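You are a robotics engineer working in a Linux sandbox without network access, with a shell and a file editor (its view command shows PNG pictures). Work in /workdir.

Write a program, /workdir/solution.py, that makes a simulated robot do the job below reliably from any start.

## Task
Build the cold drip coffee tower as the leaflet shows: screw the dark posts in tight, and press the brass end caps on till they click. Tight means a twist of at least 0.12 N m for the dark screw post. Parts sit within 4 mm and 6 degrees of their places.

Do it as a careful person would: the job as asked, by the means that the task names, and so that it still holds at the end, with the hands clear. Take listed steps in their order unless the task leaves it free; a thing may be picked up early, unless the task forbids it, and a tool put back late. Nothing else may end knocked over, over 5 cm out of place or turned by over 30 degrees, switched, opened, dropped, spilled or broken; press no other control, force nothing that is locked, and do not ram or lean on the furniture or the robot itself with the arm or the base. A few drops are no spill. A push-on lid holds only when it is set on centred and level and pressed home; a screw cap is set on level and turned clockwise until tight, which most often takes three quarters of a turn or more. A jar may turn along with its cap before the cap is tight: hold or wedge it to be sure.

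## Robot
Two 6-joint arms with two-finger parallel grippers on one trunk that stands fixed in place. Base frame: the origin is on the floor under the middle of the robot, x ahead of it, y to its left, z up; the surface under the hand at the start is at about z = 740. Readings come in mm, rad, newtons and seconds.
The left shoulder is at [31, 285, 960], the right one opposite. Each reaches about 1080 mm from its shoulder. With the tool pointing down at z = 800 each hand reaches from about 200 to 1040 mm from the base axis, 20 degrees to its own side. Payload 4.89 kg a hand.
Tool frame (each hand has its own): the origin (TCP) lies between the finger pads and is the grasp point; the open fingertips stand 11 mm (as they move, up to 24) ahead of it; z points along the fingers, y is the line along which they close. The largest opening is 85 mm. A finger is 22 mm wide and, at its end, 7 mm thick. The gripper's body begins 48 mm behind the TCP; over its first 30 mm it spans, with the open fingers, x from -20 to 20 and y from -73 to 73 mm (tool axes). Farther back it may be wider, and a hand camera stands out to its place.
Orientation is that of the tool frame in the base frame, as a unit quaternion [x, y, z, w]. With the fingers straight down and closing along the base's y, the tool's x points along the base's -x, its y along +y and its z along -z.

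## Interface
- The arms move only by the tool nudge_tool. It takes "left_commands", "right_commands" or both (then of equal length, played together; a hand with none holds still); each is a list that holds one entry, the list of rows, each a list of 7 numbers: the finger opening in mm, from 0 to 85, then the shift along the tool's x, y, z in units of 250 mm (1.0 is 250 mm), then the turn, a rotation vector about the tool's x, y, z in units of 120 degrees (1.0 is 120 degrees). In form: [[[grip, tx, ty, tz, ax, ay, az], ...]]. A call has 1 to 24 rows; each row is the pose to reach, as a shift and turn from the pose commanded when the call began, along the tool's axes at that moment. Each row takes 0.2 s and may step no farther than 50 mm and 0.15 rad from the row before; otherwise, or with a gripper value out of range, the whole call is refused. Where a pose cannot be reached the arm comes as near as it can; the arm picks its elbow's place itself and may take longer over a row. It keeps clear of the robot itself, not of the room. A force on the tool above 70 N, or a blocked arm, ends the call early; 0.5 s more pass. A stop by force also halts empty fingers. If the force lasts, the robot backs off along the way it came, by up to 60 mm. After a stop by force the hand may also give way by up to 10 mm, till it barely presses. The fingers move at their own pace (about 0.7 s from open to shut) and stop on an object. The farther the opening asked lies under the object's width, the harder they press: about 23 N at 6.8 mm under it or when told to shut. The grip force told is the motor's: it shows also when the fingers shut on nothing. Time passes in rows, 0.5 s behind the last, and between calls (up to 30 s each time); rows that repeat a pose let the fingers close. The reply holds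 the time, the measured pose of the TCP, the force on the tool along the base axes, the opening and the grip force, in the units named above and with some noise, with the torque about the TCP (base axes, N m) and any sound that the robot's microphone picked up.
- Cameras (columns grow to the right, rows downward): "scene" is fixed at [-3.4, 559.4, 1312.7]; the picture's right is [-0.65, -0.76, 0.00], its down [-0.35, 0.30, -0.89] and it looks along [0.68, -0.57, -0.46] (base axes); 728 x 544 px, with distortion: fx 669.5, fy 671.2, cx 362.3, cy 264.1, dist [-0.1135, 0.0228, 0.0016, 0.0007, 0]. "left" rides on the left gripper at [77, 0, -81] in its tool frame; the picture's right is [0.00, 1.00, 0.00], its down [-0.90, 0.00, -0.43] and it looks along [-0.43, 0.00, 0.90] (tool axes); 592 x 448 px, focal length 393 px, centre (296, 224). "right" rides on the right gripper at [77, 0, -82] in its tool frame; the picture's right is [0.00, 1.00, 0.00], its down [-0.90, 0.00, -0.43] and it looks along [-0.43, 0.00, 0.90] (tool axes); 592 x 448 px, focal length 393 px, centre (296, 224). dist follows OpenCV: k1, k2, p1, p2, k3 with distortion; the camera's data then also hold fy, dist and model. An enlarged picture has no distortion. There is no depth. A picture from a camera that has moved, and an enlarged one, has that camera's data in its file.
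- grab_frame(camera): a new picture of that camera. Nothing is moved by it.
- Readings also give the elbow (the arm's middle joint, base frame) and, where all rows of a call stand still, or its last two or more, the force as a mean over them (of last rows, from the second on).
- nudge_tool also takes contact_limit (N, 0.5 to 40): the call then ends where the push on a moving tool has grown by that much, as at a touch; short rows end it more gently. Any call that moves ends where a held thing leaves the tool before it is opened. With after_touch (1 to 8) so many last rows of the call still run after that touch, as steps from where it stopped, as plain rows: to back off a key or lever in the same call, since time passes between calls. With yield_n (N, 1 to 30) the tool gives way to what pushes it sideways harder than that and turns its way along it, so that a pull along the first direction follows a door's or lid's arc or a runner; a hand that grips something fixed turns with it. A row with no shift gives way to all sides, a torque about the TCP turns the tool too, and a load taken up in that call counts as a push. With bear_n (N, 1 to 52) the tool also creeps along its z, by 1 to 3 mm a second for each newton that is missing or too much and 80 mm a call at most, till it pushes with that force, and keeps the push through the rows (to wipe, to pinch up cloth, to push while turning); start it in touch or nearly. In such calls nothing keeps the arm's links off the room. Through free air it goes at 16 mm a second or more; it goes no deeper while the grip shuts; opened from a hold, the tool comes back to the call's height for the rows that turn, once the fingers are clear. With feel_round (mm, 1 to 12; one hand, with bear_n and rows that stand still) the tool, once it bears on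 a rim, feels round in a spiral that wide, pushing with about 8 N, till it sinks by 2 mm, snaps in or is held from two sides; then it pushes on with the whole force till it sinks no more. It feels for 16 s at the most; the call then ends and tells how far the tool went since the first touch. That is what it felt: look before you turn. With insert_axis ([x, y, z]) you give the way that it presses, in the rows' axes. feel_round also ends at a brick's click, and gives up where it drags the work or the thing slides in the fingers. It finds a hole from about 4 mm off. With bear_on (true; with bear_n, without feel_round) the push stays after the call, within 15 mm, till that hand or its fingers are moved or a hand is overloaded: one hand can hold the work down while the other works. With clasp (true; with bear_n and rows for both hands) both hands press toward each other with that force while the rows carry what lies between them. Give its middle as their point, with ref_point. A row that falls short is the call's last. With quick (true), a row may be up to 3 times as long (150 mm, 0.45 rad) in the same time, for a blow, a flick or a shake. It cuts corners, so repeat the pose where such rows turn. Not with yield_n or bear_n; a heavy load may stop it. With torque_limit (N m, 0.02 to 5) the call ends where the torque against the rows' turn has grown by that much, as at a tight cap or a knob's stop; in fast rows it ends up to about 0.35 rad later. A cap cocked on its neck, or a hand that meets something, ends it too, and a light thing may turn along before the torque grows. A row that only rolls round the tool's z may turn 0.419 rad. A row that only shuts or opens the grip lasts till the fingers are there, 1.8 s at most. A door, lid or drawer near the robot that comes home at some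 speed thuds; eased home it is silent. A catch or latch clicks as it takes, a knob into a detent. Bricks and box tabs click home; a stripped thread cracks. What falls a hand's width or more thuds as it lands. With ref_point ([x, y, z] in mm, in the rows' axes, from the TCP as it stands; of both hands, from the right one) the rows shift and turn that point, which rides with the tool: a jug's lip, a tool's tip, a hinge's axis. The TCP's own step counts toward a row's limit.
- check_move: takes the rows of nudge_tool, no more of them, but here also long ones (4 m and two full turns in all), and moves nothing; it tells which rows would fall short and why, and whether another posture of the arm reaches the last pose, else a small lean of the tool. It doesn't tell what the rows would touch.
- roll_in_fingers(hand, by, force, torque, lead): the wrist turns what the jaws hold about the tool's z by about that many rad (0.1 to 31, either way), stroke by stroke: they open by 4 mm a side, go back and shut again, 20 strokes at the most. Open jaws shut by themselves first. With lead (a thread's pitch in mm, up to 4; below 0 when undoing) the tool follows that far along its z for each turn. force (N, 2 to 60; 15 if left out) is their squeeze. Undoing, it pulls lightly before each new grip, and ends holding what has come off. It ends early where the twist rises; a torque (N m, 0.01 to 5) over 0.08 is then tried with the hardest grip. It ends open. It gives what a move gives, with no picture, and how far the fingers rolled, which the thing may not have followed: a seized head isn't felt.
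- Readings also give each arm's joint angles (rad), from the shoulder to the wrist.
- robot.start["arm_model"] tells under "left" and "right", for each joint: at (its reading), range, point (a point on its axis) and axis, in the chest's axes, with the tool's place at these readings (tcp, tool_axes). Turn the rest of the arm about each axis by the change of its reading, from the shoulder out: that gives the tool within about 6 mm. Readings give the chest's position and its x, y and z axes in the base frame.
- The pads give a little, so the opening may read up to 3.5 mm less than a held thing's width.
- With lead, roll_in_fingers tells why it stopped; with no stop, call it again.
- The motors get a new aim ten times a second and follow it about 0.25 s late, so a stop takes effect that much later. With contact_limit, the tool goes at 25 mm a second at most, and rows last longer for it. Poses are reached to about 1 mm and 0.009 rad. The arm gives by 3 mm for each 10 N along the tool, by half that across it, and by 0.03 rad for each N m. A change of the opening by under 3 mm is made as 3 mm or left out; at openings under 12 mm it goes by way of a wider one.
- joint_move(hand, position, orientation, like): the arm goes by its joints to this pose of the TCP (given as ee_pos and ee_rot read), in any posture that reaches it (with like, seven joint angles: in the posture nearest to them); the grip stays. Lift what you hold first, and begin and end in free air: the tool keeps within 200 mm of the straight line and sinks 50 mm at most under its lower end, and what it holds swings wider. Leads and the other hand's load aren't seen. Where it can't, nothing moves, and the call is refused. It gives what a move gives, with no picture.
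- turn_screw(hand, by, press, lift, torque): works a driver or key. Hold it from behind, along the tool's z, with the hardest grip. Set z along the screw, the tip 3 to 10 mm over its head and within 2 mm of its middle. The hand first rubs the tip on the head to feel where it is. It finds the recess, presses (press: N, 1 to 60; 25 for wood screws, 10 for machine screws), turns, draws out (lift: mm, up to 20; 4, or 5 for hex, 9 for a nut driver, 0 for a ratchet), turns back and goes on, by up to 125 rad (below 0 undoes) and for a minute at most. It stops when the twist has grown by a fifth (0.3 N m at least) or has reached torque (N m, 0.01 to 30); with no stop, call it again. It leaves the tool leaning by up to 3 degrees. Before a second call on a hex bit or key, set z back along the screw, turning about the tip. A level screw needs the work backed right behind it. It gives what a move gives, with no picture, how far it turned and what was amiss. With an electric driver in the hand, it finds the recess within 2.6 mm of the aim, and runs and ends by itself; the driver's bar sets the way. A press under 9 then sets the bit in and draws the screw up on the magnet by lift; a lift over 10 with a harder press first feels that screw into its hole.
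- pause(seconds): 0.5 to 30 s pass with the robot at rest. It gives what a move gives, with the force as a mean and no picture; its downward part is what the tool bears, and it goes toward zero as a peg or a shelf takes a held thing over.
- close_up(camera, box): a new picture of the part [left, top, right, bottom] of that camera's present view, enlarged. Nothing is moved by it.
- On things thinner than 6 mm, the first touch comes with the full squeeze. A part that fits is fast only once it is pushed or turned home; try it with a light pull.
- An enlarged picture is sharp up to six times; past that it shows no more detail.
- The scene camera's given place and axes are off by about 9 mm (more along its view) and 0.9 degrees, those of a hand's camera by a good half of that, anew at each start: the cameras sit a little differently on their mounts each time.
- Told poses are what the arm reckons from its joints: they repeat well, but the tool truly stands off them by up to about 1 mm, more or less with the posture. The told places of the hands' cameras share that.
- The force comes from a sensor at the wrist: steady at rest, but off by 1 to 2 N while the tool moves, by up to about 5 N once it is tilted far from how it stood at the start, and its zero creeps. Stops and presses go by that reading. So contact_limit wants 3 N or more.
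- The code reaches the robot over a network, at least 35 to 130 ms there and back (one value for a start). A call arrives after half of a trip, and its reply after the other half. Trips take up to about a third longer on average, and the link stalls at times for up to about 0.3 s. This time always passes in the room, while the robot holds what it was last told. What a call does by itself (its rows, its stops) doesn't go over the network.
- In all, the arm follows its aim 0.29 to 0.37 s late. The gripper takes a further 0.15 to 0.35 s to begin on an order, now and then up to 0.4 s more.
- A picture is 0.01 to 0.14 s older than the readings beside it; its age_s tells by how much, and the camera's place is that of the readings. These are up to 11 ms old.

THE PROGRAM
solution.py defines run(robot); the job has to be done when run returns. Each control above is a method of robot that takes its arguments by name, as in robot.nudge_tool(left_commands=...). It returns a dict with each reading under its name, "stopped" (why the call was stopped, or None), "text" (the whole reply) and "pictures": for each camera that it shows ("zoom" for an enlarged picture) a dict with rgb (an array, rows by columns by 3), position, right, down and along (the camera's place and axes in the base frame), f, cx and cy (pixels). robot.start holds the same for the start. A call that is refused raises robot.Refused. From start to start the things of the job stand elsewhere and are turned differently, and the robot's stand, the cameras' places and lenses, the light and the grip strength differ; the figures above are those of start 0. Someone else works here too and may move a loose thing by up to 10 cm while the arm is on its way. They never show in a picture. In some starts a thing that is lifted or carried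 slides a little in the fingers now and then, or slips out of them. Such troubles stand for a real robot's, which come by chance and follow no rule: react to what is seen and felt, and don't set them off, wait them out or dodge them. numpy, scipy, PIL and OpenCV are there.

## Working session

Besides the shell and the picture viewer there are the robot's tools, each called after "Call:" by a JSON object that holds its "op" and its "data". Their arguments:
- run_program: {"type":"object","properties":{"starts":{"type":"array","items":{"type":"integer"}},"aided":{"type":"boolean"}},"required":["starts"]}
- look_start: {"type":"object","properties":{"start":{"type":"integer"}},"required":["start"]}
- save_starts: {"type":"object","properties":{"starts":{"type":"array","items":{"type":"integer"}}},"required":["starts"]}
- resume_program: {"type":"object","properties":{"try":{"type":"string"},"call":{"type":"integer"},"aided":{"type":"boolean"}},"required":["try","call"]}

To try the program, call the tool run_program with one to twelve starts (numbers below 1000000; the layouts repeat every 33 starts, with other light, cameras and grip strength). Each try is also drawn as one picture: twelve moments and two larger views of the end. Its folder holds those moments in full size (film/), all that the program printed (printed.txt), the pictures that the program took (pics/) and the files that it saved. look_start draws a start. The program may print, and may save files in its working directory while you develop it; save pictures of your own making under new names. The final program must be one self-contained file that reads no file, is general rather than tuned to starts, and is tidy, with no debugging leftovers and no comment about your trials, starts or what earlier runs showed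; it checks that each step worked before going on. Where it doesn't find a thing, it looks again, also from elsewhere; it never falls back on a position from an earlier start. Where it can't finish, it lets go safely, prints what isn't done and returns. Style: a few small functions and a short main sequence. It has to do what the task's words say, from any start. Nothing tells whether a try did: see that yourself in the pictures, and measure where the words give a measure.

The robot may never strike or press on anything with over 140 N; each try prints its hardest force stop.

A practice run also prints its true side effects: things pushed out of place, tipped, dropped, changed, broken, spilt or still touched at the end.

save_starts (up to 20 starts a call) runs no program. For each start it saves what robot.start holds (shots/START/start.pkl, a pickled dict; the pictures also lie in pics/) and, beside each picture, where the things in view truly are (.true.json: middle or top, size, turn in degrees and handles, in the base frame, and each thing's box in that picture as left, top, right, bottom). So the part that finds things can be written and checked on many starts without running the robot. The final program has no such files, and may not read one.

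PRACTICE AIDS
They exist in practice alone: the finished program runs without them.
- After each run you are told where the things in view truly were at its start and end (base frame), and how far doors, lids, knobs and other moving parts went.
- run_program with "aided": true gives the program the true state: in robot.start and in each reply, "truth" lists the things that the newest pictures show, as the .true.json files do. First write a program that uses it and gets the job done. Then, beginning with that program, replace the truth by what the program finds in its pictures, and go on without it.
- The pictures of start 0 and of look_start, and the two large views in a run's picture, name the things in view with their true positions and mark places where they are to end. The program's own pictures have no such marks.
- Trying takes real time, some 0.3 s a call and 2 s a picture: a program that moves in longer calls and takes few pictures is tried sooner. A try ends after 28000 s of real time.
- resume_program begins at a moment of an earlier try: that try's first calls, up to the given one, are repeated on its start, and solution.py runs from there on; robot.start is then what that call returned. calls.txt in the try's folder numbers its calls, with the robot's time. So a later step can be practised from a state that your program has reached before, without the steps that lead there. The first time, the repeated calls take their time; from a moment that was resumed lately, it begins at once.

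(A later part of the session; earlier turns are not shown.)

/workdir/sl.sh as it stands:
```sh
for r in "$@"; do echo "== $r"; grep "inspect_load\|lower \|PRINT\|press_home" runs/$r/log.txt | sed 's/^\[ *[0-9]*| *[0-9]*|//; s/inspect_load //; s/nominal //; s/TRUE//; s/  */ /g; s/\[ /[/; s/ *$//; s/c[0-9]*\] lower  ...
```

```bash
cd /workdir; for r in 20 7; do echo "== $r"; grep -v "  play\|  picture\|best_plan  NONE" runs/020_start$r/log.txt | awk '/slipped/{f=1} f' | grep "find\|PRINT\|best_plan\|follow [bsc][ac].* 1 views\|lower\|aside\|DONE" | grep -v "follow base\|follow carafe" | sed 's/^\[ *[0-9]*| *[0-9]*|//; s/  */ /g' | cut -c1-170 | head -60; done
```

```text
== 20
c386] PRINT Trouble: the part slipped out of the fingers.
c425] follow screen 1 views 6 score 0.94 moved [-0.2 0.2 0. ] [0. 0. 0.] (697.1 -488.4 740.0 y0.0 t0.0) TRUE[-0.1 -0.6 -0.5] t0
c425] follow cap 1 views 6 score 0.94 moved [-0.1 -0.3 0. ] [0. 0. 0.] (787.9 436.1 740.0 y0.0 t0.0) 
c425] follow cap 1 views 6 score 0.94 moved [-0.2 -0.3 0. ] [0. 0. 0.] (692.8 408.1 740.0 y0.0 t0.0) TRUE[ 0.2 -1.1 -0.5] t0
c425] follow cap 1 views 6 score 0.91 moved [-0.3 -0.2 0. ] [0. 0. 0.] (608.6 328.2 740.0 y0.0 t0.0) 
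c425] follow cap 1 views 6 score 0.88 moved [-0.2 -0.3 0. ] [0. 0. 0.] (575.1 437.8 740.0 y0.0 t0.0) 
c425] find basket (777.1 -409.3 764.4 y-118.4 t89.3) 0.70 4.0s
c425] find lid (849.1 -549.3 740.0 y0.0 t0.0) 0.85 1.3s
c425] best_plan globe cost 2.3 left w54 hc2.0 from (880.5 42.7 740.0 y0.0 t0.0) pick (878.7 43.2 872.0 y-15 t15) lift 45 place (684.8 -18.5 1112.0 y-18 t15) drop 65 strok
c425] best_plan basket cost 4.5 right w48 hc1.9 from (777.1 -409.3 764.4 y-118.4 t89.3) pick (743.2 -474.0 772.5 y-118 t-29) lift 35 place (679.5 -20.6 952.2 y12 t60) dro
c432] follow basket 1 views 1 score 0.78 moved [0.7 0.2 0.9] [ 0.2 -0.1 -0.1] (777.9 -409.1 765.4 y-118.8 t89.5) TRUE[-0.6 0. -1.7] t90
c448] lower high 0.9 
c451] follow basket 1 views 1 score 0.42 moved [2.4 0.5 0. ] [ 0. 0. -0.] (691.5 -18.7 879.0 y-18.5 t0.0) TRUE[ -5.5 0.7 -26. ] t0
c451] install DONE basket (691.5 -18.7 879.0 y-18.5 t0.0) 3.2s
c451] best_plan screen cost 3.5 right w12 hc3.3 from (697.1 -488.4 740.0 y0.0 t0.0) pick (697.1 -488.4 779.3 y-15 t-0) lift 35 place (687.8 -19.3 978.3 y26 t-0) drop 35 s
c455] follow screen 1 views 1 score 0.84 moved [ 0.2 -0. 0. ] [0. 0. 0.] (697.3 -488.4 740.0 y0.0 t0.0) TRUE[-0.3 -0.6 -0.5] t0
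c460] PRINT Trouble: the part slipped out of the fingers.
c499] follow cap 1 views 6 score 0.94 moved [ 0.1 -0.1 0. ] [0. 0. 0.] (788.1 436.0 740.0 y0.0 t0.0) 
c499] follow cap 1 views 6 score 0.93 moved [0. 0. 0.] [0. 0. 0.] (692.9 408.2 740.0 y0.0 t0.0) TRUE[ 0.1 -1.2 -0.5] t0
c499] follow cap 1 views 6 score 0.93 moved [0.2 0. 0. ] [0. 0. 0.] (608.8 328.2 740.0 y0.0 t0.0) 
c499] follow cap 1 views 6 score 0.88 moved [ 0.2 -0.1 0. ] [0. 0. 0.] (575.3 437.6 740.0 y0.0 t0.0) 
c499] find screen (697.8 -491.5 740.0 y0.0 t0.0) 0.91 1.1s
c499] best_plan globe cost 2.3 left w54 hc2.0 from (880.4 42.7 740.0 y0.0 t0.0) pick (879.0 44.1 872.0 y-45 t15) lift 45 place (685.3 -17.6 1112.0 y-48 t15) drop 65 strok
c499] best_plan screen cost 3.5 right w12 hc3.3 from (697.8 -491.5 740.0 y0.0 t0.0) pick (697.8 -491.5 779.3 y-15 t-0) lift 35 place (686.6 -19.0 978.3 y27 t0) drop 35 st
c505] follow screen 1 views 1 score 0.83 moved [ 0.2 -0. 0. ] [0. 0. 0.] (698.1 -491.5 740.0 y0.0 t0.0) TRUE[-0.1 -0.5 -0.5] t0
c517] follow basket 1 views 1 score 0.47 moved [-3.8 -0.6 0. ] [0. 0. 0.] (686.8 -19.4 879.0 y-18.0 t0.0) TRUE[ -0.8 1.4 -26. ] t0
c520] lower high -inf 
c522] follow basket 1 views 1 score 0.43 moved [-0.1 0.1 0. ] [ 0. 0. -0.] (686.7 -19.2 879.0 y-18.0 t0.0) TRUE[ -0.7 1.2 -26. ] t0
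c525] lower high -inf 
c527] follow basket 1 views 1 score 0.44 moved [-0.3 -0.2 0. ] [0. 0. 0.] (686.5 -19.4 879.0 y-18.0 t0.0) TRUE[ -0.5 1.4 -26. ] t0
c531] lower high -inf 
c533] follow basket 1 views 1 score 0.43 moved [-3. 0.1 0. ] [ 0. 0. -0.] (683.4 -19.3 879.0 y-18.0 t0.0) TRUE[ 2.6 1.3 -26. ] t0
c538] lower high -inf 
c540] follow basket 1 views 1 score 0.47 moved [-1.6 -0.7 0. ] [0. 0. 0.] (682.1 -20.0 879.0 y-18.0 t0.0) TRUE[ 3.9 2. -26. ] t0
c543] lower high -inf 
c545] follow basket 1 views 1 score 0.54 moved [-1.8 1.7 0. ] [ 0. 0. -0.] (680.0 -18.3 879.0 y-18.0 t0.0) TRUE[ 6. -0.7 -26. ] t0
c549] lower high -inf 
c551] follow basket 1 views 1 score 0.57 moved [-2.9 -2.6 0. ] [ 0. 0. -0.] (677.2 -21.1 879.0 y-18.0 t0.0) TRUE[ 8.8 2.1 -26. ] t0
c554] lower high -inf 
c556] follow basket 1 views 1 score 0.50 moved [-0.9 -0.5 0. ] [ 0. 0. -0.] (676.2 -21.5 879.0 y-18.0 t0.0) TRUE[ 9.8 2.5 -26. ] t0
c561] lower high -inf 
c563] follow basket 1 views 1 score 0.54 moved [0.6 0.4 0. ] [ 0. 0. -0.] (676.5 -20.8 879.0 y-18.0 t0.0) TRUE[ 9.5 1.8 -26. ] t0
c567] lower high -inf 
c569] follow basket 1 views 1 score 0.53 moved [ 0. -2. 0.] [0. 0. 0.] (676.8 -23.0 879.0 y-18.0 t0.0) TRUE[ 8.2 4. -26. ] t0
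c572] lower high -inf 
c574] follow basket 1 views 1 score 0.52 moved [-0.4 1.3 0. ] [ 0. 0. -0.] (676.4 -21.8 879.0 y-18.0 t0.0) TRUE[ 8.6 2.8 -26. ] t0
c579] lower high -inf 
c581] follow basket 1 views 1 score 0.50 moved [-0.3 0.5 0. ] [ 0. 0. -0.] (676.1 -21.3 879.0 y-18.0 t0.0) TRUE[ 8.9 2.3 -26. ] t0
c584] lower high -inf 
c586] follow basket 1 views 1 score 0.57 moved [ 0.5 -0.2 0. ] [ 0. 0. -0.] (676.9 -21.3 879.0 y-18.0 t0.0) TRUE[ 8.1 2.3 -26. ] t0
c591] lower high -inf 
c593] follow basket 1 views 1 score 0.47 moved [-0.7 -0.2 0. ] [ 0. 0. -0.] (675.7 -21.7 879.0 y-18.0 t0.0) TRUE[ 9.3 2.7 -26. ] t0
c597] lower high -inf 
c598] PRINT Trouble: the screen does not go into its place.
c644] follow cap 1 views 6 score 0.95 moved [-0.1 0.1 0. ] [0. 0. 0.] (788.0 436.0 740.0 y0.0 t0.0) 
c644] follow cap 1 views 6 score 0.94 moved [ 0.1 -0.1 0. ] [0. 0. 0.] (693.0 408.1 740.0 y0.0 t0.0) TRUE[ 0. -1.1 -0.5] t0
c644] follow cap 1 views 6 score 0.92 moved [-0. -0.1 0. ] [0. 0. 0.] (608.8 328.1 740.0 y0.0 t0.0) 
c644] follow cap 1 views 6 score 0.90 moved [-0.2 0. 0. ] [0. 0. 0.] (575.1 437.7 740.0 y0.0 t0.0) 
c644] follow screen 1 views 6 score 0.84 moved [0.5 0.2 0. ] [ 0. -0. -0.] (698.1 -491.4 736.3 y-14.8 t0.1) TRUE[-1.1 -0.6 3.2] t0
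c644] best_plan globe cost 2.3 left w54 hc2.0 from (880.5 42.6 740.0 y0.0 t0.0) pick (878.7 43.1 872.0 y-15 t15) lift 45 place (684.8 -18.5 1112.0 y-18 t15) drop 65 strok
== 7
c320] PRINT Trouble: the part slipped out of the fingers.
c359] follow basket 1 views 6 score 0.71 moved [ 0.1 -0.2 0. ] [0. 0. 0.] (760.8 -506.5 740.0 y0.0 t0.0) TRUE[-0.8 0.5 0. ] t0
c359] follow screen 1 views 6 score 0.93 moved [-0. 0. 0.] [0. 0. 0.] (755.9 -584.9 740.0 y0.0 t0.0) TRUE[-0.9 0.9 -0.5] t0
c359] follow cap 1 views 6 score 0.91 moved [0. 0.2 0. ] [0. 0. 0.] (708.8 433.6 740.0 y0.0 t0.0) 
c359] follow cap 1 views 6 score 0.92 moved [ 0.1 -0. 0. ] [0. 0. 0.] (759.3 353.2 740.0 y0.0 t0.0) 
c359] follow cap 1 views 6 score 0.89 moved [-0.1 0.1 0. ] [0. 0. 0.] (730.9 303.8 740.0 y0.0 t0.0) TRUE[-0.9 1.2 -0.5] t0
c359] follow cap 1 views 6 score 0.90 moved [ 0.2 -0.1 0. ] [0. 0. 0.] (941.7 109.2 740.0 y0.0 t0.0) 
c359] find funnel (926.8 -302.0 743.3 y81.0 t51.8) 0.91 7.3s
c359] best_plan funnel cost 2.0 right w56 hc0.1 from (926.8 -302.0 743.3 y81.0 t51.8) pick (934.8 -243.3 795.8 y70 t-6) lift 35 place (656.4 -103.6 924.0 y35 t45) drop 55
c379] lower high 0.6 
c382] install DONE funnel (663.4 -99.4 845.0 y-24.8 t0.0) 2.1s
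c382] best_plan basket cost 2.3 right w48 hc2.0 from (760.8 -506.5 740.0 y0.0 t0.0) pick (758.7 -506.0 817.1 y-15 t15) lift 35 place (659.2 -100.6 956.1 y20 t15) drop 85 
c386] follow basket 1 views 1 score 0.68 moved [-0.2 0.3 0. ] [0. 0. 0.] (760.6 -506.3 740.0 y0.0 t0.0) TRUE[-0.6 0.3 0. ] t0
c400] lower high 0.2 
c403] follow basket 1 views 1 score 0.63 moved [ 0.2 -0.1 0. ] [0. 0. 0.] (661.7 -101.0 879.0 y-24.9 t0.0) TRUE[0.3 0. 0. ] t0
c403] install DONE basket (661.7 -101.0 879.0 y-24.9 t0.0) 2.2s
c403] best_plan screen cost 3.5 right w12 hc3.3 from (755.9 -584.9 740.0 y0.0 t0.0) pick (755.9 -584.9 779.3 y-30 t-0) lift 35 place (660.5 -100.7 978.3 y5 t0) drop 35 st
c407] follow screen 1 views 1 score 0.88 moved [-0.1 0. 0. ] [0. 0. 0.] (755.9 -584.9 740.0 y0.0 t0.0) TRUE[-0.9 0.9 -0.5] t0
c418] follow basket 1 views 1 score 0.64 moved [-0.1 -0.3 0. ] [ 0. 0. -0.] (661.5 -101.4 879.0 y-24.8 t0.0) TRUE[0.5 0.4 0. ] t0
c423] lower high 0.1 
c426] follow screen 1 views 1 score 0.78 moved [0.1 0.1 0. ] [0. 0. 0.] (661.6 -101.3 939.0 y-24.8 t0.0) TRUE[-0.6 0.3 0.5] t0
c426] install DONE screen (661.6 -101.3 939.0 y-24.8 t0.0) 1.8s
c426] best_plan pale post cost 0.3 left w22 hc0.0 from (850.0 226.0 760.0 y-92.5 t0.0) pick (847.6 227.5 884.3 y-32 t15) lift 55 place (743.0 -87.5 999.3 y-55 t15) drop 6
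c448] lower high -0.0 
c451] install DONE pale post (745.4 -90.2 875.0 y-24.9 t0.0) 2.4s
c451] best_plan pale post cost 0.5 left w22 hc0.0 from (847.6 170.1 760.0 y-92.5 t0.0) pick (845.2 171.7 884.3 y-32 t15) lift 55 place (705.3 -170.0 999.3 y-40 t15) drop 
c470] lower high -0.8 
c473] install DONE pale post (706.5 -171.6 875.0 y-25.4 t0.0) 2.5s
c473] best_plan pale post cost 0.3 left w22 hc0.0 from (845.2 114.3 760.0 y-92.5 t0.0) pick (845.2 114.3 877.7 y-62 t0) lift 55 place (615.1 -28.5 992.7 y-85 t0) drop 65 
c489] lower high -0.5 
c492] install DONE pale post (615.2 -29.9 875.0 y-25.3 t0.0) 2.2s
c492] best_plan pale post cost 0.2 left w22 hc0.0 from (842.8 58.4 760.0 y-92.5 t0.0) pick (841.8 58.7 877.6 y-17 t15) lift 55 place (575.9 -110.6 992.6 y-40 t15) drop 65
c513] lower high 0.1 
c516] install DONE pale post (576.8 -111.1 875.0 y-25.1 t0.0) 2.5s
c516] best_plan plate cost 0.8 left w42 hc0.0 from (631.6 122.5 754.0 y76.9 t0.0) pick (671.5 113.3 767.3 y-103 t0) lift 35 place (678.5 -63.7 1024.3 y-25 t-0) drop 45 st
c537] lower high -0.9 
c540] install DONE plate (660.6 -100.8 1011.0 y-25.1 t0.0) 2.7s
c540] best_plan cap cost 2.9 left w22 hc2.6 from (708.8 433.6 740.0 y0.0 t0.0) pick (706.0 432.9 770.7 y15 t15) lift 35 place (742.8 -89.6 1051.7 y-25 t15) drop 35 stroke
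c544] follow cap 1 views 1 score 0.82 moved [-0.2 0. 0. ] [0. 0. 0.] (708.6 433.6 740.0 y0.0 t0.0) 
c550] PRINT Trouble: the part slipped out of the fingers.
c589] follow cap 1 views 6 score 0.92 moved [-0. 0. 0.] [0. 0. 0.] (759.3 353.2 740.0 y0.0 t0.0) 
c589] follow cap 1 views 6 score 0.91 moved [ 0.1 -0.1 0. ] [0. 0. 0.] (731.0 303.7 740.0 y0.0 t0.0) TRUE[-1. 1.3 -0.5] t0
c589] follow cap 1 views 6 score 0.94 moved [-0.1 0.1 0. ] [0. 0. 0.] (941.7 109.3 740.0 y0.0 t0.0) 
c589] find cap (683.6 411.8 740.0 y0.0 t0.0) 0.63 
c589] best_plan cap cost 2.9 left w22 hc2.6 from (683.6 411.8 740.0 y0.0 t0.0) pick (680.8 411.1 770.7 y15 t15) lift 35 place (742.0 -89.5 1051.7 y-25 t15) drop 35 stroke
c596] follow cap 1 views 1 score 0.36 moved [-2.2 1.6 0. ] [0. 0. 0.] (681.3 413.4 740.0 y0.0 t0.0) 
c599] PRINT Trouble: the fingers did not close on the cap.
c639] follow cap 1 views 6 score 0.92 moved [-0. -0.1 0. ] [0. 0. 0.] (759.3 353.2 740.0 y0.0 t0.0) 
c639] follow cap 1 views 6 score 0.88 moved [-0. -0. 0.] [0. 0. 0.] (731.0 303.7 740.0 y0.0 t0.0) TRUE[-1. 1.3 -0.5] t0
c639] follow cap 1 views 6 score 0.94 moved [-0. 0. 0.] [0. 0. 0.] (941.6 109.3 740.0 y0.0 t0.0) 
c639] follow cap 1 views 6 score 0.62 moved [ 2.3 -0.4 0. ] [0. 0. 0.] (683.6 413.0 740.0 y0.0 t0.0) 
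c639] best_plan cap cost 4.2 left w22 hc2.6 from (759.3 353.2 740.0 y0.0 t0.0) pick (762.1 353.9 770.7 y15 t-15) lift 35 place (743.7 -88.0 1051.7 y110 t-15) drop 35 stro
c646] follow cap 1 views 1 score 0.70 moved [0.4 0.5 0. ] [0. 0. 0.] (759.7 353.7 740.0 y0.0 t0.0) 
c661] lower high 1.3 
c667] follow cap 1 views 1 score 0.71 moved [-0.5 -0.5 0. ] [ 0. 0. -0.] (745.4 -91.0 1021.0 y-25.1 t0.0) 
c667] install DONE cap (745.1 -90.5 1021.0 y-25.3 t0.0) 2.2s
c667] best_plan cap cost 3.3 left w22 hc2.6 from (731.0 303.7 740.0 y0.0 t0.0) pick (728.1 303.7 770.7 y-0 t15) lift 35 place (704.5 -170.1 1051.7 y-40 t15) drop 35 strok
c671] follow cap 1 views 1 score 0.82 moved [0. 0.3 0. ] [0. 0. 0.] (731.0 303.9 740.0 y0.0 t0.0) TRUE[-1. 1.1 -0.5] t0
c686] lower high 0.6 
c692] follow cap 1 views 1 score 0.79 moved [0.1 0.1 0. ] [0. 0. 0.] (706.7 -171.4 1021.0 y-25.3 t0.0) TRUE[-0.7 0.4 -0.5] t0
```

```bash
cd /workdir && ls && ls runs | tail -30 && wc -l dev/p*.py && cat mk.sh
```

```text
__pycache__
dev
ed.py
lg.sh
mk.sh
mont.py
pics
runs
shots
sl.sh
solution.py
start0
truth.py
worlds
014_start10
014_start2
014_start23
014_start4
015_start10
015_start23
015_start37
015_start4
016_start0
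016_start10
016_start15
016_start20
017_start0
017_start1
018_start10
018_start15
018_start2
018_start4
019_start19
019_start2
019_start31
019_start4
020_start14
020_start19
020_start20
020_start22
020_start23
020_start31
020_start7
020_start8
   69 dev/p1_geometry.py
  237 dev/p2_kinds.py
  254 dev/p3_vision.py
  184 dev/p4_search.py
  138 dev/p5_arm.py
  320 dev/p6_plan.py
  453 dev/p7_task.py
    9 dev/plot.py
 1664 total
#!/bin/bash
# mk.sh [extra files...] : dev build ; mk.sh final : clean build
cd /workdir
if [ "$1" = final ]; then cat dev/p[1-7]_*.py > solution.py; else cat dev/p[1-7]_*.py dev/hooks.py "$@" > solution.py; fi
python -m py_compile solution.py && wc -l solution.py
```

```bash
cd /workdir && cat dev/p1_geometry.py dev/p2_*.py
```

```text
"""Builds the cold drip coffee tower of the leaflet with two arms and their hand cameras.

Lengths are in mm and angles in rad. A pose is a 4 x 4 matrix in the robot's base frame.
A part's own frame has its origin under the middle of the part and z up along its axis.
"""
from collections import Counter, namedtuple
from copy import copy
from functools import cached_property, lru_cache
from itertools import product

import cv2
import numpy as np
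from scipy import ndimage
from scipy.spatial.transform import Rotation

DEG = np.pi / 180
UP = np.array([0.0, 0.0, 1.0])
TABLE = 740.0


# ---------------------------------------------------------------- poses

def pose(shift=(0, 0, 0), turn=(0, 0, 0)):
    """The pose with that origin and that rotation vector."""
    T = np.eye(4)
    T[:3, :3] = cv2.Rodrigues(np.array(turn, float))[0]
    T[:3, 3] = shift
    return T


def upright(x, y, z, yaw=0.0):
    return pose((x, y, z), (0, 0, yaw))


def inv(T):
    return np.linalg.inv(T)


def apply(T, points):
    return np.asarray(points, float) @ T[:3, :3].T + T[:3, 3]


def moved(T, shift):
    """The pose T shifted along the base axes."""
    return pose(shift) @ T


def turn_of(T):
    return Rotation.from_matrix(T[:3, :3]).as_rotvec()


def yaw_of(T):
    return np.arctan2(T[1, 0], T[0, 0])


def tilt_of(T):
    return np.arccos(np.clip(T[2, 2], -1, 1))


def norm(v):
    return np.linalg.norm(v, axis=-1)


def unit(v):
    return v / np.maximum(norm(v), 1e-9)[..., None]


def wrap(angle, period=2 * np.pi):
    return (angle + period / 2) % period - period / 2

# ---------------------------------------------------------------- the kit

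def ring(x, y, z, radius, count):
    """Points on a level circle and their tangents."""
    a = (np.arange(count) + 0.5) * 2 * np.pi / count
    return np.c_[x + radius * np.cos(a), y + radius * np.sin(a), z + 0 * a], np.c_[-np.sin(a), np.cos(a), 0 * a]


def line(start, end, step):
    """Points on a straight line and their tangents."""
    count = int(norm(end - start) / step) + 1
    t = (np.arange(count)[:, None] + 0.5) / count
    return start + t * (end - start), np.tile(unit(end - start), (count, 1))


def stack(curves):
    return [np.concatenate(column) for column in zip(*curves)]


class Round:
    """A turned part, given by (radius, height) pairs from its foot to its top.

    bands: the heights between which it may be gripped. hollow: radius and depth of its mouth.
    tilts: the angles in degrees at which it comes to rest when it has fallen over.
    mirror: the height up to which it mirrors the table and so has no colour of its own.
    """

    def __init__(self, name, colours, profile, bands, tilts, hollow=None, mirror=-np.inf):
        self.name, self.colours, self.bands, self.hollow, self.mirror = name, colours, bands, hollow, mirror
        self.rests, self.tilts = [(0, TABLE)], [0, *tilts]
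        self.r, self.z = np.array(profile, float).T
        self.height = self.z[-1]
        self.middle = UP * self.height / 2
        self.size = np.hypot(self.r.max(), self.height / 2)
        self.levels = np.unique(np.r_[self.z[1:] - 0.02, self.z[:-1] + 0.02, np.arange(0.5, self.height, 2)])
        self.hull = stack([ring(0, 0, z, r, 16) for r, z in profile])[0]
        slopes = np.arctan2(np.diff(np.r_[0, self.z, self.height]), np.diff(np.r_[0, self.r, 0]))
        self.creases = self.z[abs(np.diff(slopes)) > 32 * DEG]

    def yaws(self, tilt):
        return np.arange(0, 360, 360 if tilt % 180 == 0 else 15) * DEG

    def radius_at(self, z):
        return np.interp(z, self.z + 1e-6 * np.arange(len(self.z)), self.r, left=0, right=0)

    def gap(self, points):
        """Distance from points in the part's frame to the part."""
        r, z = np.hypot(points[..., 0], points[..., 1]), points[..., 2]
        best = np.full(r.shape, np.inf)
        for r0, z0, r1, z1 in zip(np.r_[0, self.r], np.r_[0, self.z], np.r_[self.r, 0], np.r_[self.z, self.height]):
            t = np.clip(((r - r0) * (r1 - r0) + (z - z0) * (z1 - z0)) / ((r1 - r0) ** 2 + (z1 - z0) ** 2), 0, 1)
            best = np.minimum(best, (r - r0 - t * (r1 - r0)) ** 2 + (z - z0 - t * (z1 - z0)) ** 2)
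        gap = np.sqrt(best) * np.where(r < self.radius_at(z), -1, 1)
        if self.hollow:
            to_wall = np.hypot(self.hollow[0] - r, np.maximum(z - self.height, 0))
            gap = np.where(r < self.hollow[0], np.maximum(gap, np.minimum(to_wall, z - self.height + self.hollow[1])), gap)
        return gap

    def balls(self):
        """Balls (x, y, z, radius) that fill out the part's skin."""
        balls = []
        for z in np.linspace(4, self.height - 4, int(self.height / 11) + 2):
            r = self.radius_at(np.array([z - 3, z, z + 3])).max()
            size = min(r if r < 12 else 6, z, self.height - z)
            points = ring(0, 0, z, r - size, 1 if r == size else int(4 + r / 4))[0]
            balls.append(np.c_[points, np.full(len(points), size)])
        return np.vstack(balls)

    def cuts(self, points, eye):
        """For the sight lines to these points: whether the part lies before the point, and anywhere on the line."""
        way = points - eye
        t = (self.levels - eye[2]) / np.where(abs(way[:, 2:]) < 1e-6, 1e-6, way[:, 2:])
        t = np.c_[t, -(way[:, :2] @ eye[:2]) / np.maximum(norm(way[:, :2]) ** 2, 1e-9)]
        x, y, z = (eye[k] + t * way[:, k:k + 1] for k in range(3))
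        r = np.hypot(x, y)
        hit = r < self.radius_at(z) - 0.25
        solid = (r > self.hollow[0] + 0.25) | (z < self.height - self.hollow[1] - 0.25) if self.hollow else True
        return (hit & solid & (t < 1)).any(1), hit.any(1)

    def hides(self, points, eye):
        return self.cuts(points, eye)[0] & (self.colours[0] != 'glass')

    def edges(self, eye):
        """The edges seen from eye: points, tangents, and which of them belong to the outline."""
        mouth = [(self.hollow[0], self.height)] if self.hollow else []
        curves = [ring(0, 0, z, r, int(10 + 1.3 * r)) for r, z in [*zip(self.r, self.z), *mouth]]
        away, bearing = max(norm(eye[:2]), 1e-6), np.arctan2(eye[1], eye[0])
        for r0, z0, r1, z1 in zip(self.r, self.z, self.r[1:], self.z[1:]):
            cosine = (r0 + (r1 - r0) * (eye[2] - z0) / (z1 - z0)) / away if z1 - z0 > 1 else 2
            for a in bearing + np.arccos(cosine) * np.array([-1, 1]) if abs(cosine) < 1 else ():
                curves.append(line(*np.array([[r * np.cos(a), r * np.sin(a), z] for r, z in ((r0, z0), (r1, z1))]), 4))
        points, tangents = stack(curves)
        hidden, inner = self.cuts(points, eye)
        if self.colours[0] == 'glass':
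            seen = ~inner | (points[:, 2] == self.height)
        else:
            seen = ~hidden & (~inner | np.isin(points[:, 2], self.creases))
        return points[seen], tangents[seen], (~inner & (points[:, 2] > self.mirror))[seen]


class Slab:
    """A board with round holes (x, y, radius) in its top; through is the radius of an open hole in its middle."""

    def __init__(self, name, colours, box, holes=(), through=0, rest=(0, TABLE)):
        self.name, self.colours, self.holes, self.through = name, colours, holes, through
        self.rests, self.tilts, self.mirror = [rest], [rest[0]], -np.inf
        self.half, self.height = np.array(box) / 2, box[2]
        self.middle = UP * self.height / 2
        self.size = norm(self.half)
        self.hull = np.vstack([self.corners(0), self.corners(self.height)])

    def yaws(self, tilt):
        return np.arange(-90, 90, 6) * DEG if abs(tilt) < 45 else [0.0]

    def corners(self, z, inset=0.0):
        a, b = self.half[:2] - inset
        return np.array([[a, b, z], [-a, b, z], [-a, -b, z], [a, -b, z]])

    def border(self, z, inset, step):
        corners = self.corners(z, inset)
        return stack([line(p, q, step) for p, q in zip(corners, np.roll(corners, -1, 0))])

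    def gap(self, points):
        q = abs(points - self.middle) - self.half
        gap = norm(np.maximum(q, 0)) + np.minimum(q.max(-1), 0)
        inside = self.through - norm(points[..., :2])
        return np.where(inside > 0, np.hypot(inside, np.maximum(q[..., 2], 0)), gap)

    def balls(self):
        points = np.vstack([self.corners(5, 4), self.border(5, 5, 14)[0], self.border(5, 28, 18)[0]])
        return np.c_[points, np.full(len(points), 5.0)]

    def hides(self, points, eye):
        hidden = np.zeros(len(points), bool)
        for z in (0.5, self.height - 0.5):
            t = (z - eye[2]) / (points[:, 2:] - eye[2] + 1e-9)
            hidden |= (t[:, 0] > 0) & (t[:, 0] < 0.998) & (self.gap(eye + t * (points - eye)) < 0)
        return hidden

    def edges(self, eye):
        rim = self.border(self.height, 0, 9)
        points, tangents = stack([rim] + [ring(x, y, self.height, r, int(10 + 0.9 * r)) for x, y, r in self.holes])
        return points, tangents, np.arange(len(points)) < len(rim[0])


CORNERS = np.array([[72, 45], [-72, 45], [-72, -45], [72, -45]], float)

BASE = Slab('base', ('dark',), (190, 130, 20), [(0, 0, 33.3)] + [(x, y, r) for x, y in CORNERS for r in (4.2, 7.5)])
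PLATE = Slab('plate', ('dark',), (184, 124, 10), [(0, 0, 21.9)] + [(x, y, 5.6) for x, y in CORNERS], 22, (0, TABLE + 14))
BATTEN = Slab('batten', ('pale',), (12, 120, 14))
RACK = Slab('rack', ('pale', 'dark'), (236, 116, 20))
STAND = Slab('stand', ('pale',), (184, 92, 46), [(-44, 0, 22), (44, 0, 22)])
LEAFLET = Slab('leaflet', ('white',), (297, 420, 4), rest=(-60, TABLE))

DARK_POST = Round('dark post', ('dark', 'brass'), [
    (3, 0), (4, 2), (4, 8), (11, 8), (11, 112), (10, 113), (4.9, 113), (4.9, 134), (3, 138)], [(50, 113), (8, 55)], [90])
PALE_POST = Round('pale post', ('pale', 'brass'), [
    (11, 0), (11, 136), (4.9, 136), (4.9, 153), (3, 157)], [(70, 136), (0, 75)], [90])
CARAFE = Round('carafe', ('glass',), [
    (27.5, 0), (31.8, 4), (31.8, 46), (24.5, 63.5), (26.2, 76)], [(4, 47)], [90, 101, 180])
FUNNEL = Round('funnel', ('glass',), [
    (4.3, 0), (5, 9), (16, 17), (20.7, 22), (20.7, 30), (28, 30), (28, 86)], [(30, 86)], [53, 92, 180], (26, 52))
BASKET = Round('basket', ('steel', 'coffee'), [(20, 0), (23.8, 4), (24, 70)], [(4, 70)], [90, 180], (22, 10), 54)
SCREEN = Round('screen', ('brass',), [(19, 0), (20, 1), (20, 3), (6, 3), (6, 23)], [(3, 23), (0, 3)], [125, 180])
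CAP = Round('cap', ('brass',), [
    (10.1, 0), (10.1, 12), (11.2, 16), (11.2, 18.6), (9.9, 20.8), (6, 24), (0.5, 25)], [(0, 21)], [86, 146, 180])
GLOBE = Round('globe', ('glass',), [
    (3, 0), (3, 6), (7, 6), (7, 20), (21, 28), (21, 38), (27, 38), (34.7, 52), (38.6, 60), (41, 75), (39.5, 89),
    (34.8, 101), (26.7, 111), (27, 126)], [(110, 126), (28, 38), (6, 20)], [59, 85, 109, 180], (24.5, 20))
LID = Round('lid', ('pale',), [
    (21.3, 0), (23, 2), (23, 8), (29, 8), (29, 13.5), (7.8, 15), (7.8, 24), (11, 28.5), (9.7, 35)],
    [(24, 35), (8, 14)], [137, 180])

# Where brass begins (1) or ends (-1) along a post: the height, and the radii of the edges that may bound it in a picture.
SEAMS = {
    DARK_POST: [(1, 113, (4.9, 10.5)), (-1, 138, (3, -3))],
    PALE_POST: [(-1, 14, (11,)), (1, 135, (4.9, 10.5)), (-1, 157, (3, -3))],
}

# What is on the table, in the order in which it is looked for.
BOARDS = [PLATE, PLATE, BASE]
KIT = BOARDS + [LEAFLET, RACK] + 4 * [DARK_POST, PALE_POST] + [STAND, BASKET, CARAFE, GLOBE, FUNNEL, LID, SCREEN] + 4 * [CAP]

# The places on a holder where a part may stand, in the holder's frame.
PEGS = [(x, y) for x in (-84, -28, 28, 84) for y in (-30, 30)]
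PERCHES = {
    (DARK_POST, RACK): [(x, y, 12) for x, y in PEGS], (PALE_POST, RACK): [(x, y, 20) for x, y in PEGS],
    (GLOBE, STAND): [(-44, 0, 8), (44, 0, 8)], (FUNNEL, STAND): [(-44, 0, 16), (44, 0, 16)],
    (FUNNEL, BASE): [(0, 0, 16)],
}

# The leaflet's steps: the part, where it goes on the base, and the height of its foot above the base's.
MIDDLE = [(0, 0)]
STEPS = [
    (DARK_POST, CORNERS, 12), (CARAFE, MIDDLE, 16), (PLATE, MIDDLE, 125), (FUNNEL, MIDDLE, 105),
    (BASKET, MIDDLE, 139), (SCREEN, MIDDLE, 199), (PALE_POST, CORNERS, 135), (PLATE, MIDDLE, 271),
    (CAP, CORNERS, 281), (GLOBE, MIDDLE, 240), (LID, MIDDLE, 358),
]


class Thing:
    """Something in the room: its kind and where it was last seen."""

    def __init__(self, kind, where):
        self.kind, self.pose = kind, where

    @property
    def middle(self):
        return apply(self.pose, self.kind.middle)

    def gap(self, points):
        return self.kind.gap(apply(inv(self.pose), points))

    def balls(self):
        balls = self.kind.balls()
        return np.c_[apply(self.pose, balls[:, :3]), balls[:, 3]]

    def edges(self, eye):
        """Points, tangents, a point just inside each, and which belong to the outline."""
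        points, tangents, outline = self.kind.edges(apply(inv(self.pose), eye))
        inside = points * [0, 0, 0.96] + 0.04 * self.kind.middle
        return apply(self.pose, points), tangents @ self.pose[:3, :3].T, apply(self.pose, inside), outline

    def hides(self, points, eye):
        """Which of the points it hides from eye."""
        near = norm(np.cross(unit(points - eye), self.middle - eye)) < self.kind.size
        if near.any():
            back = inv(self.pose)
            near[near] = self.kind.hides(apply(back, points[near]), apply(back, eye))
        return near


def resting(kind, x, y, level, tilt=0.0, yaw=0.0):
    """The pose with the part's middle over (x, y), its top leaning towards yaw and its lowest point on that level."""
    T = upright(0, 0, 0, yaw) @ pose(turn=(0, tilt, 0))
    return moved(T, [*([x, y] - apply(T, kind.middle)[:2]), level - apply(T, kind.hull)[:, 2].min()])
```

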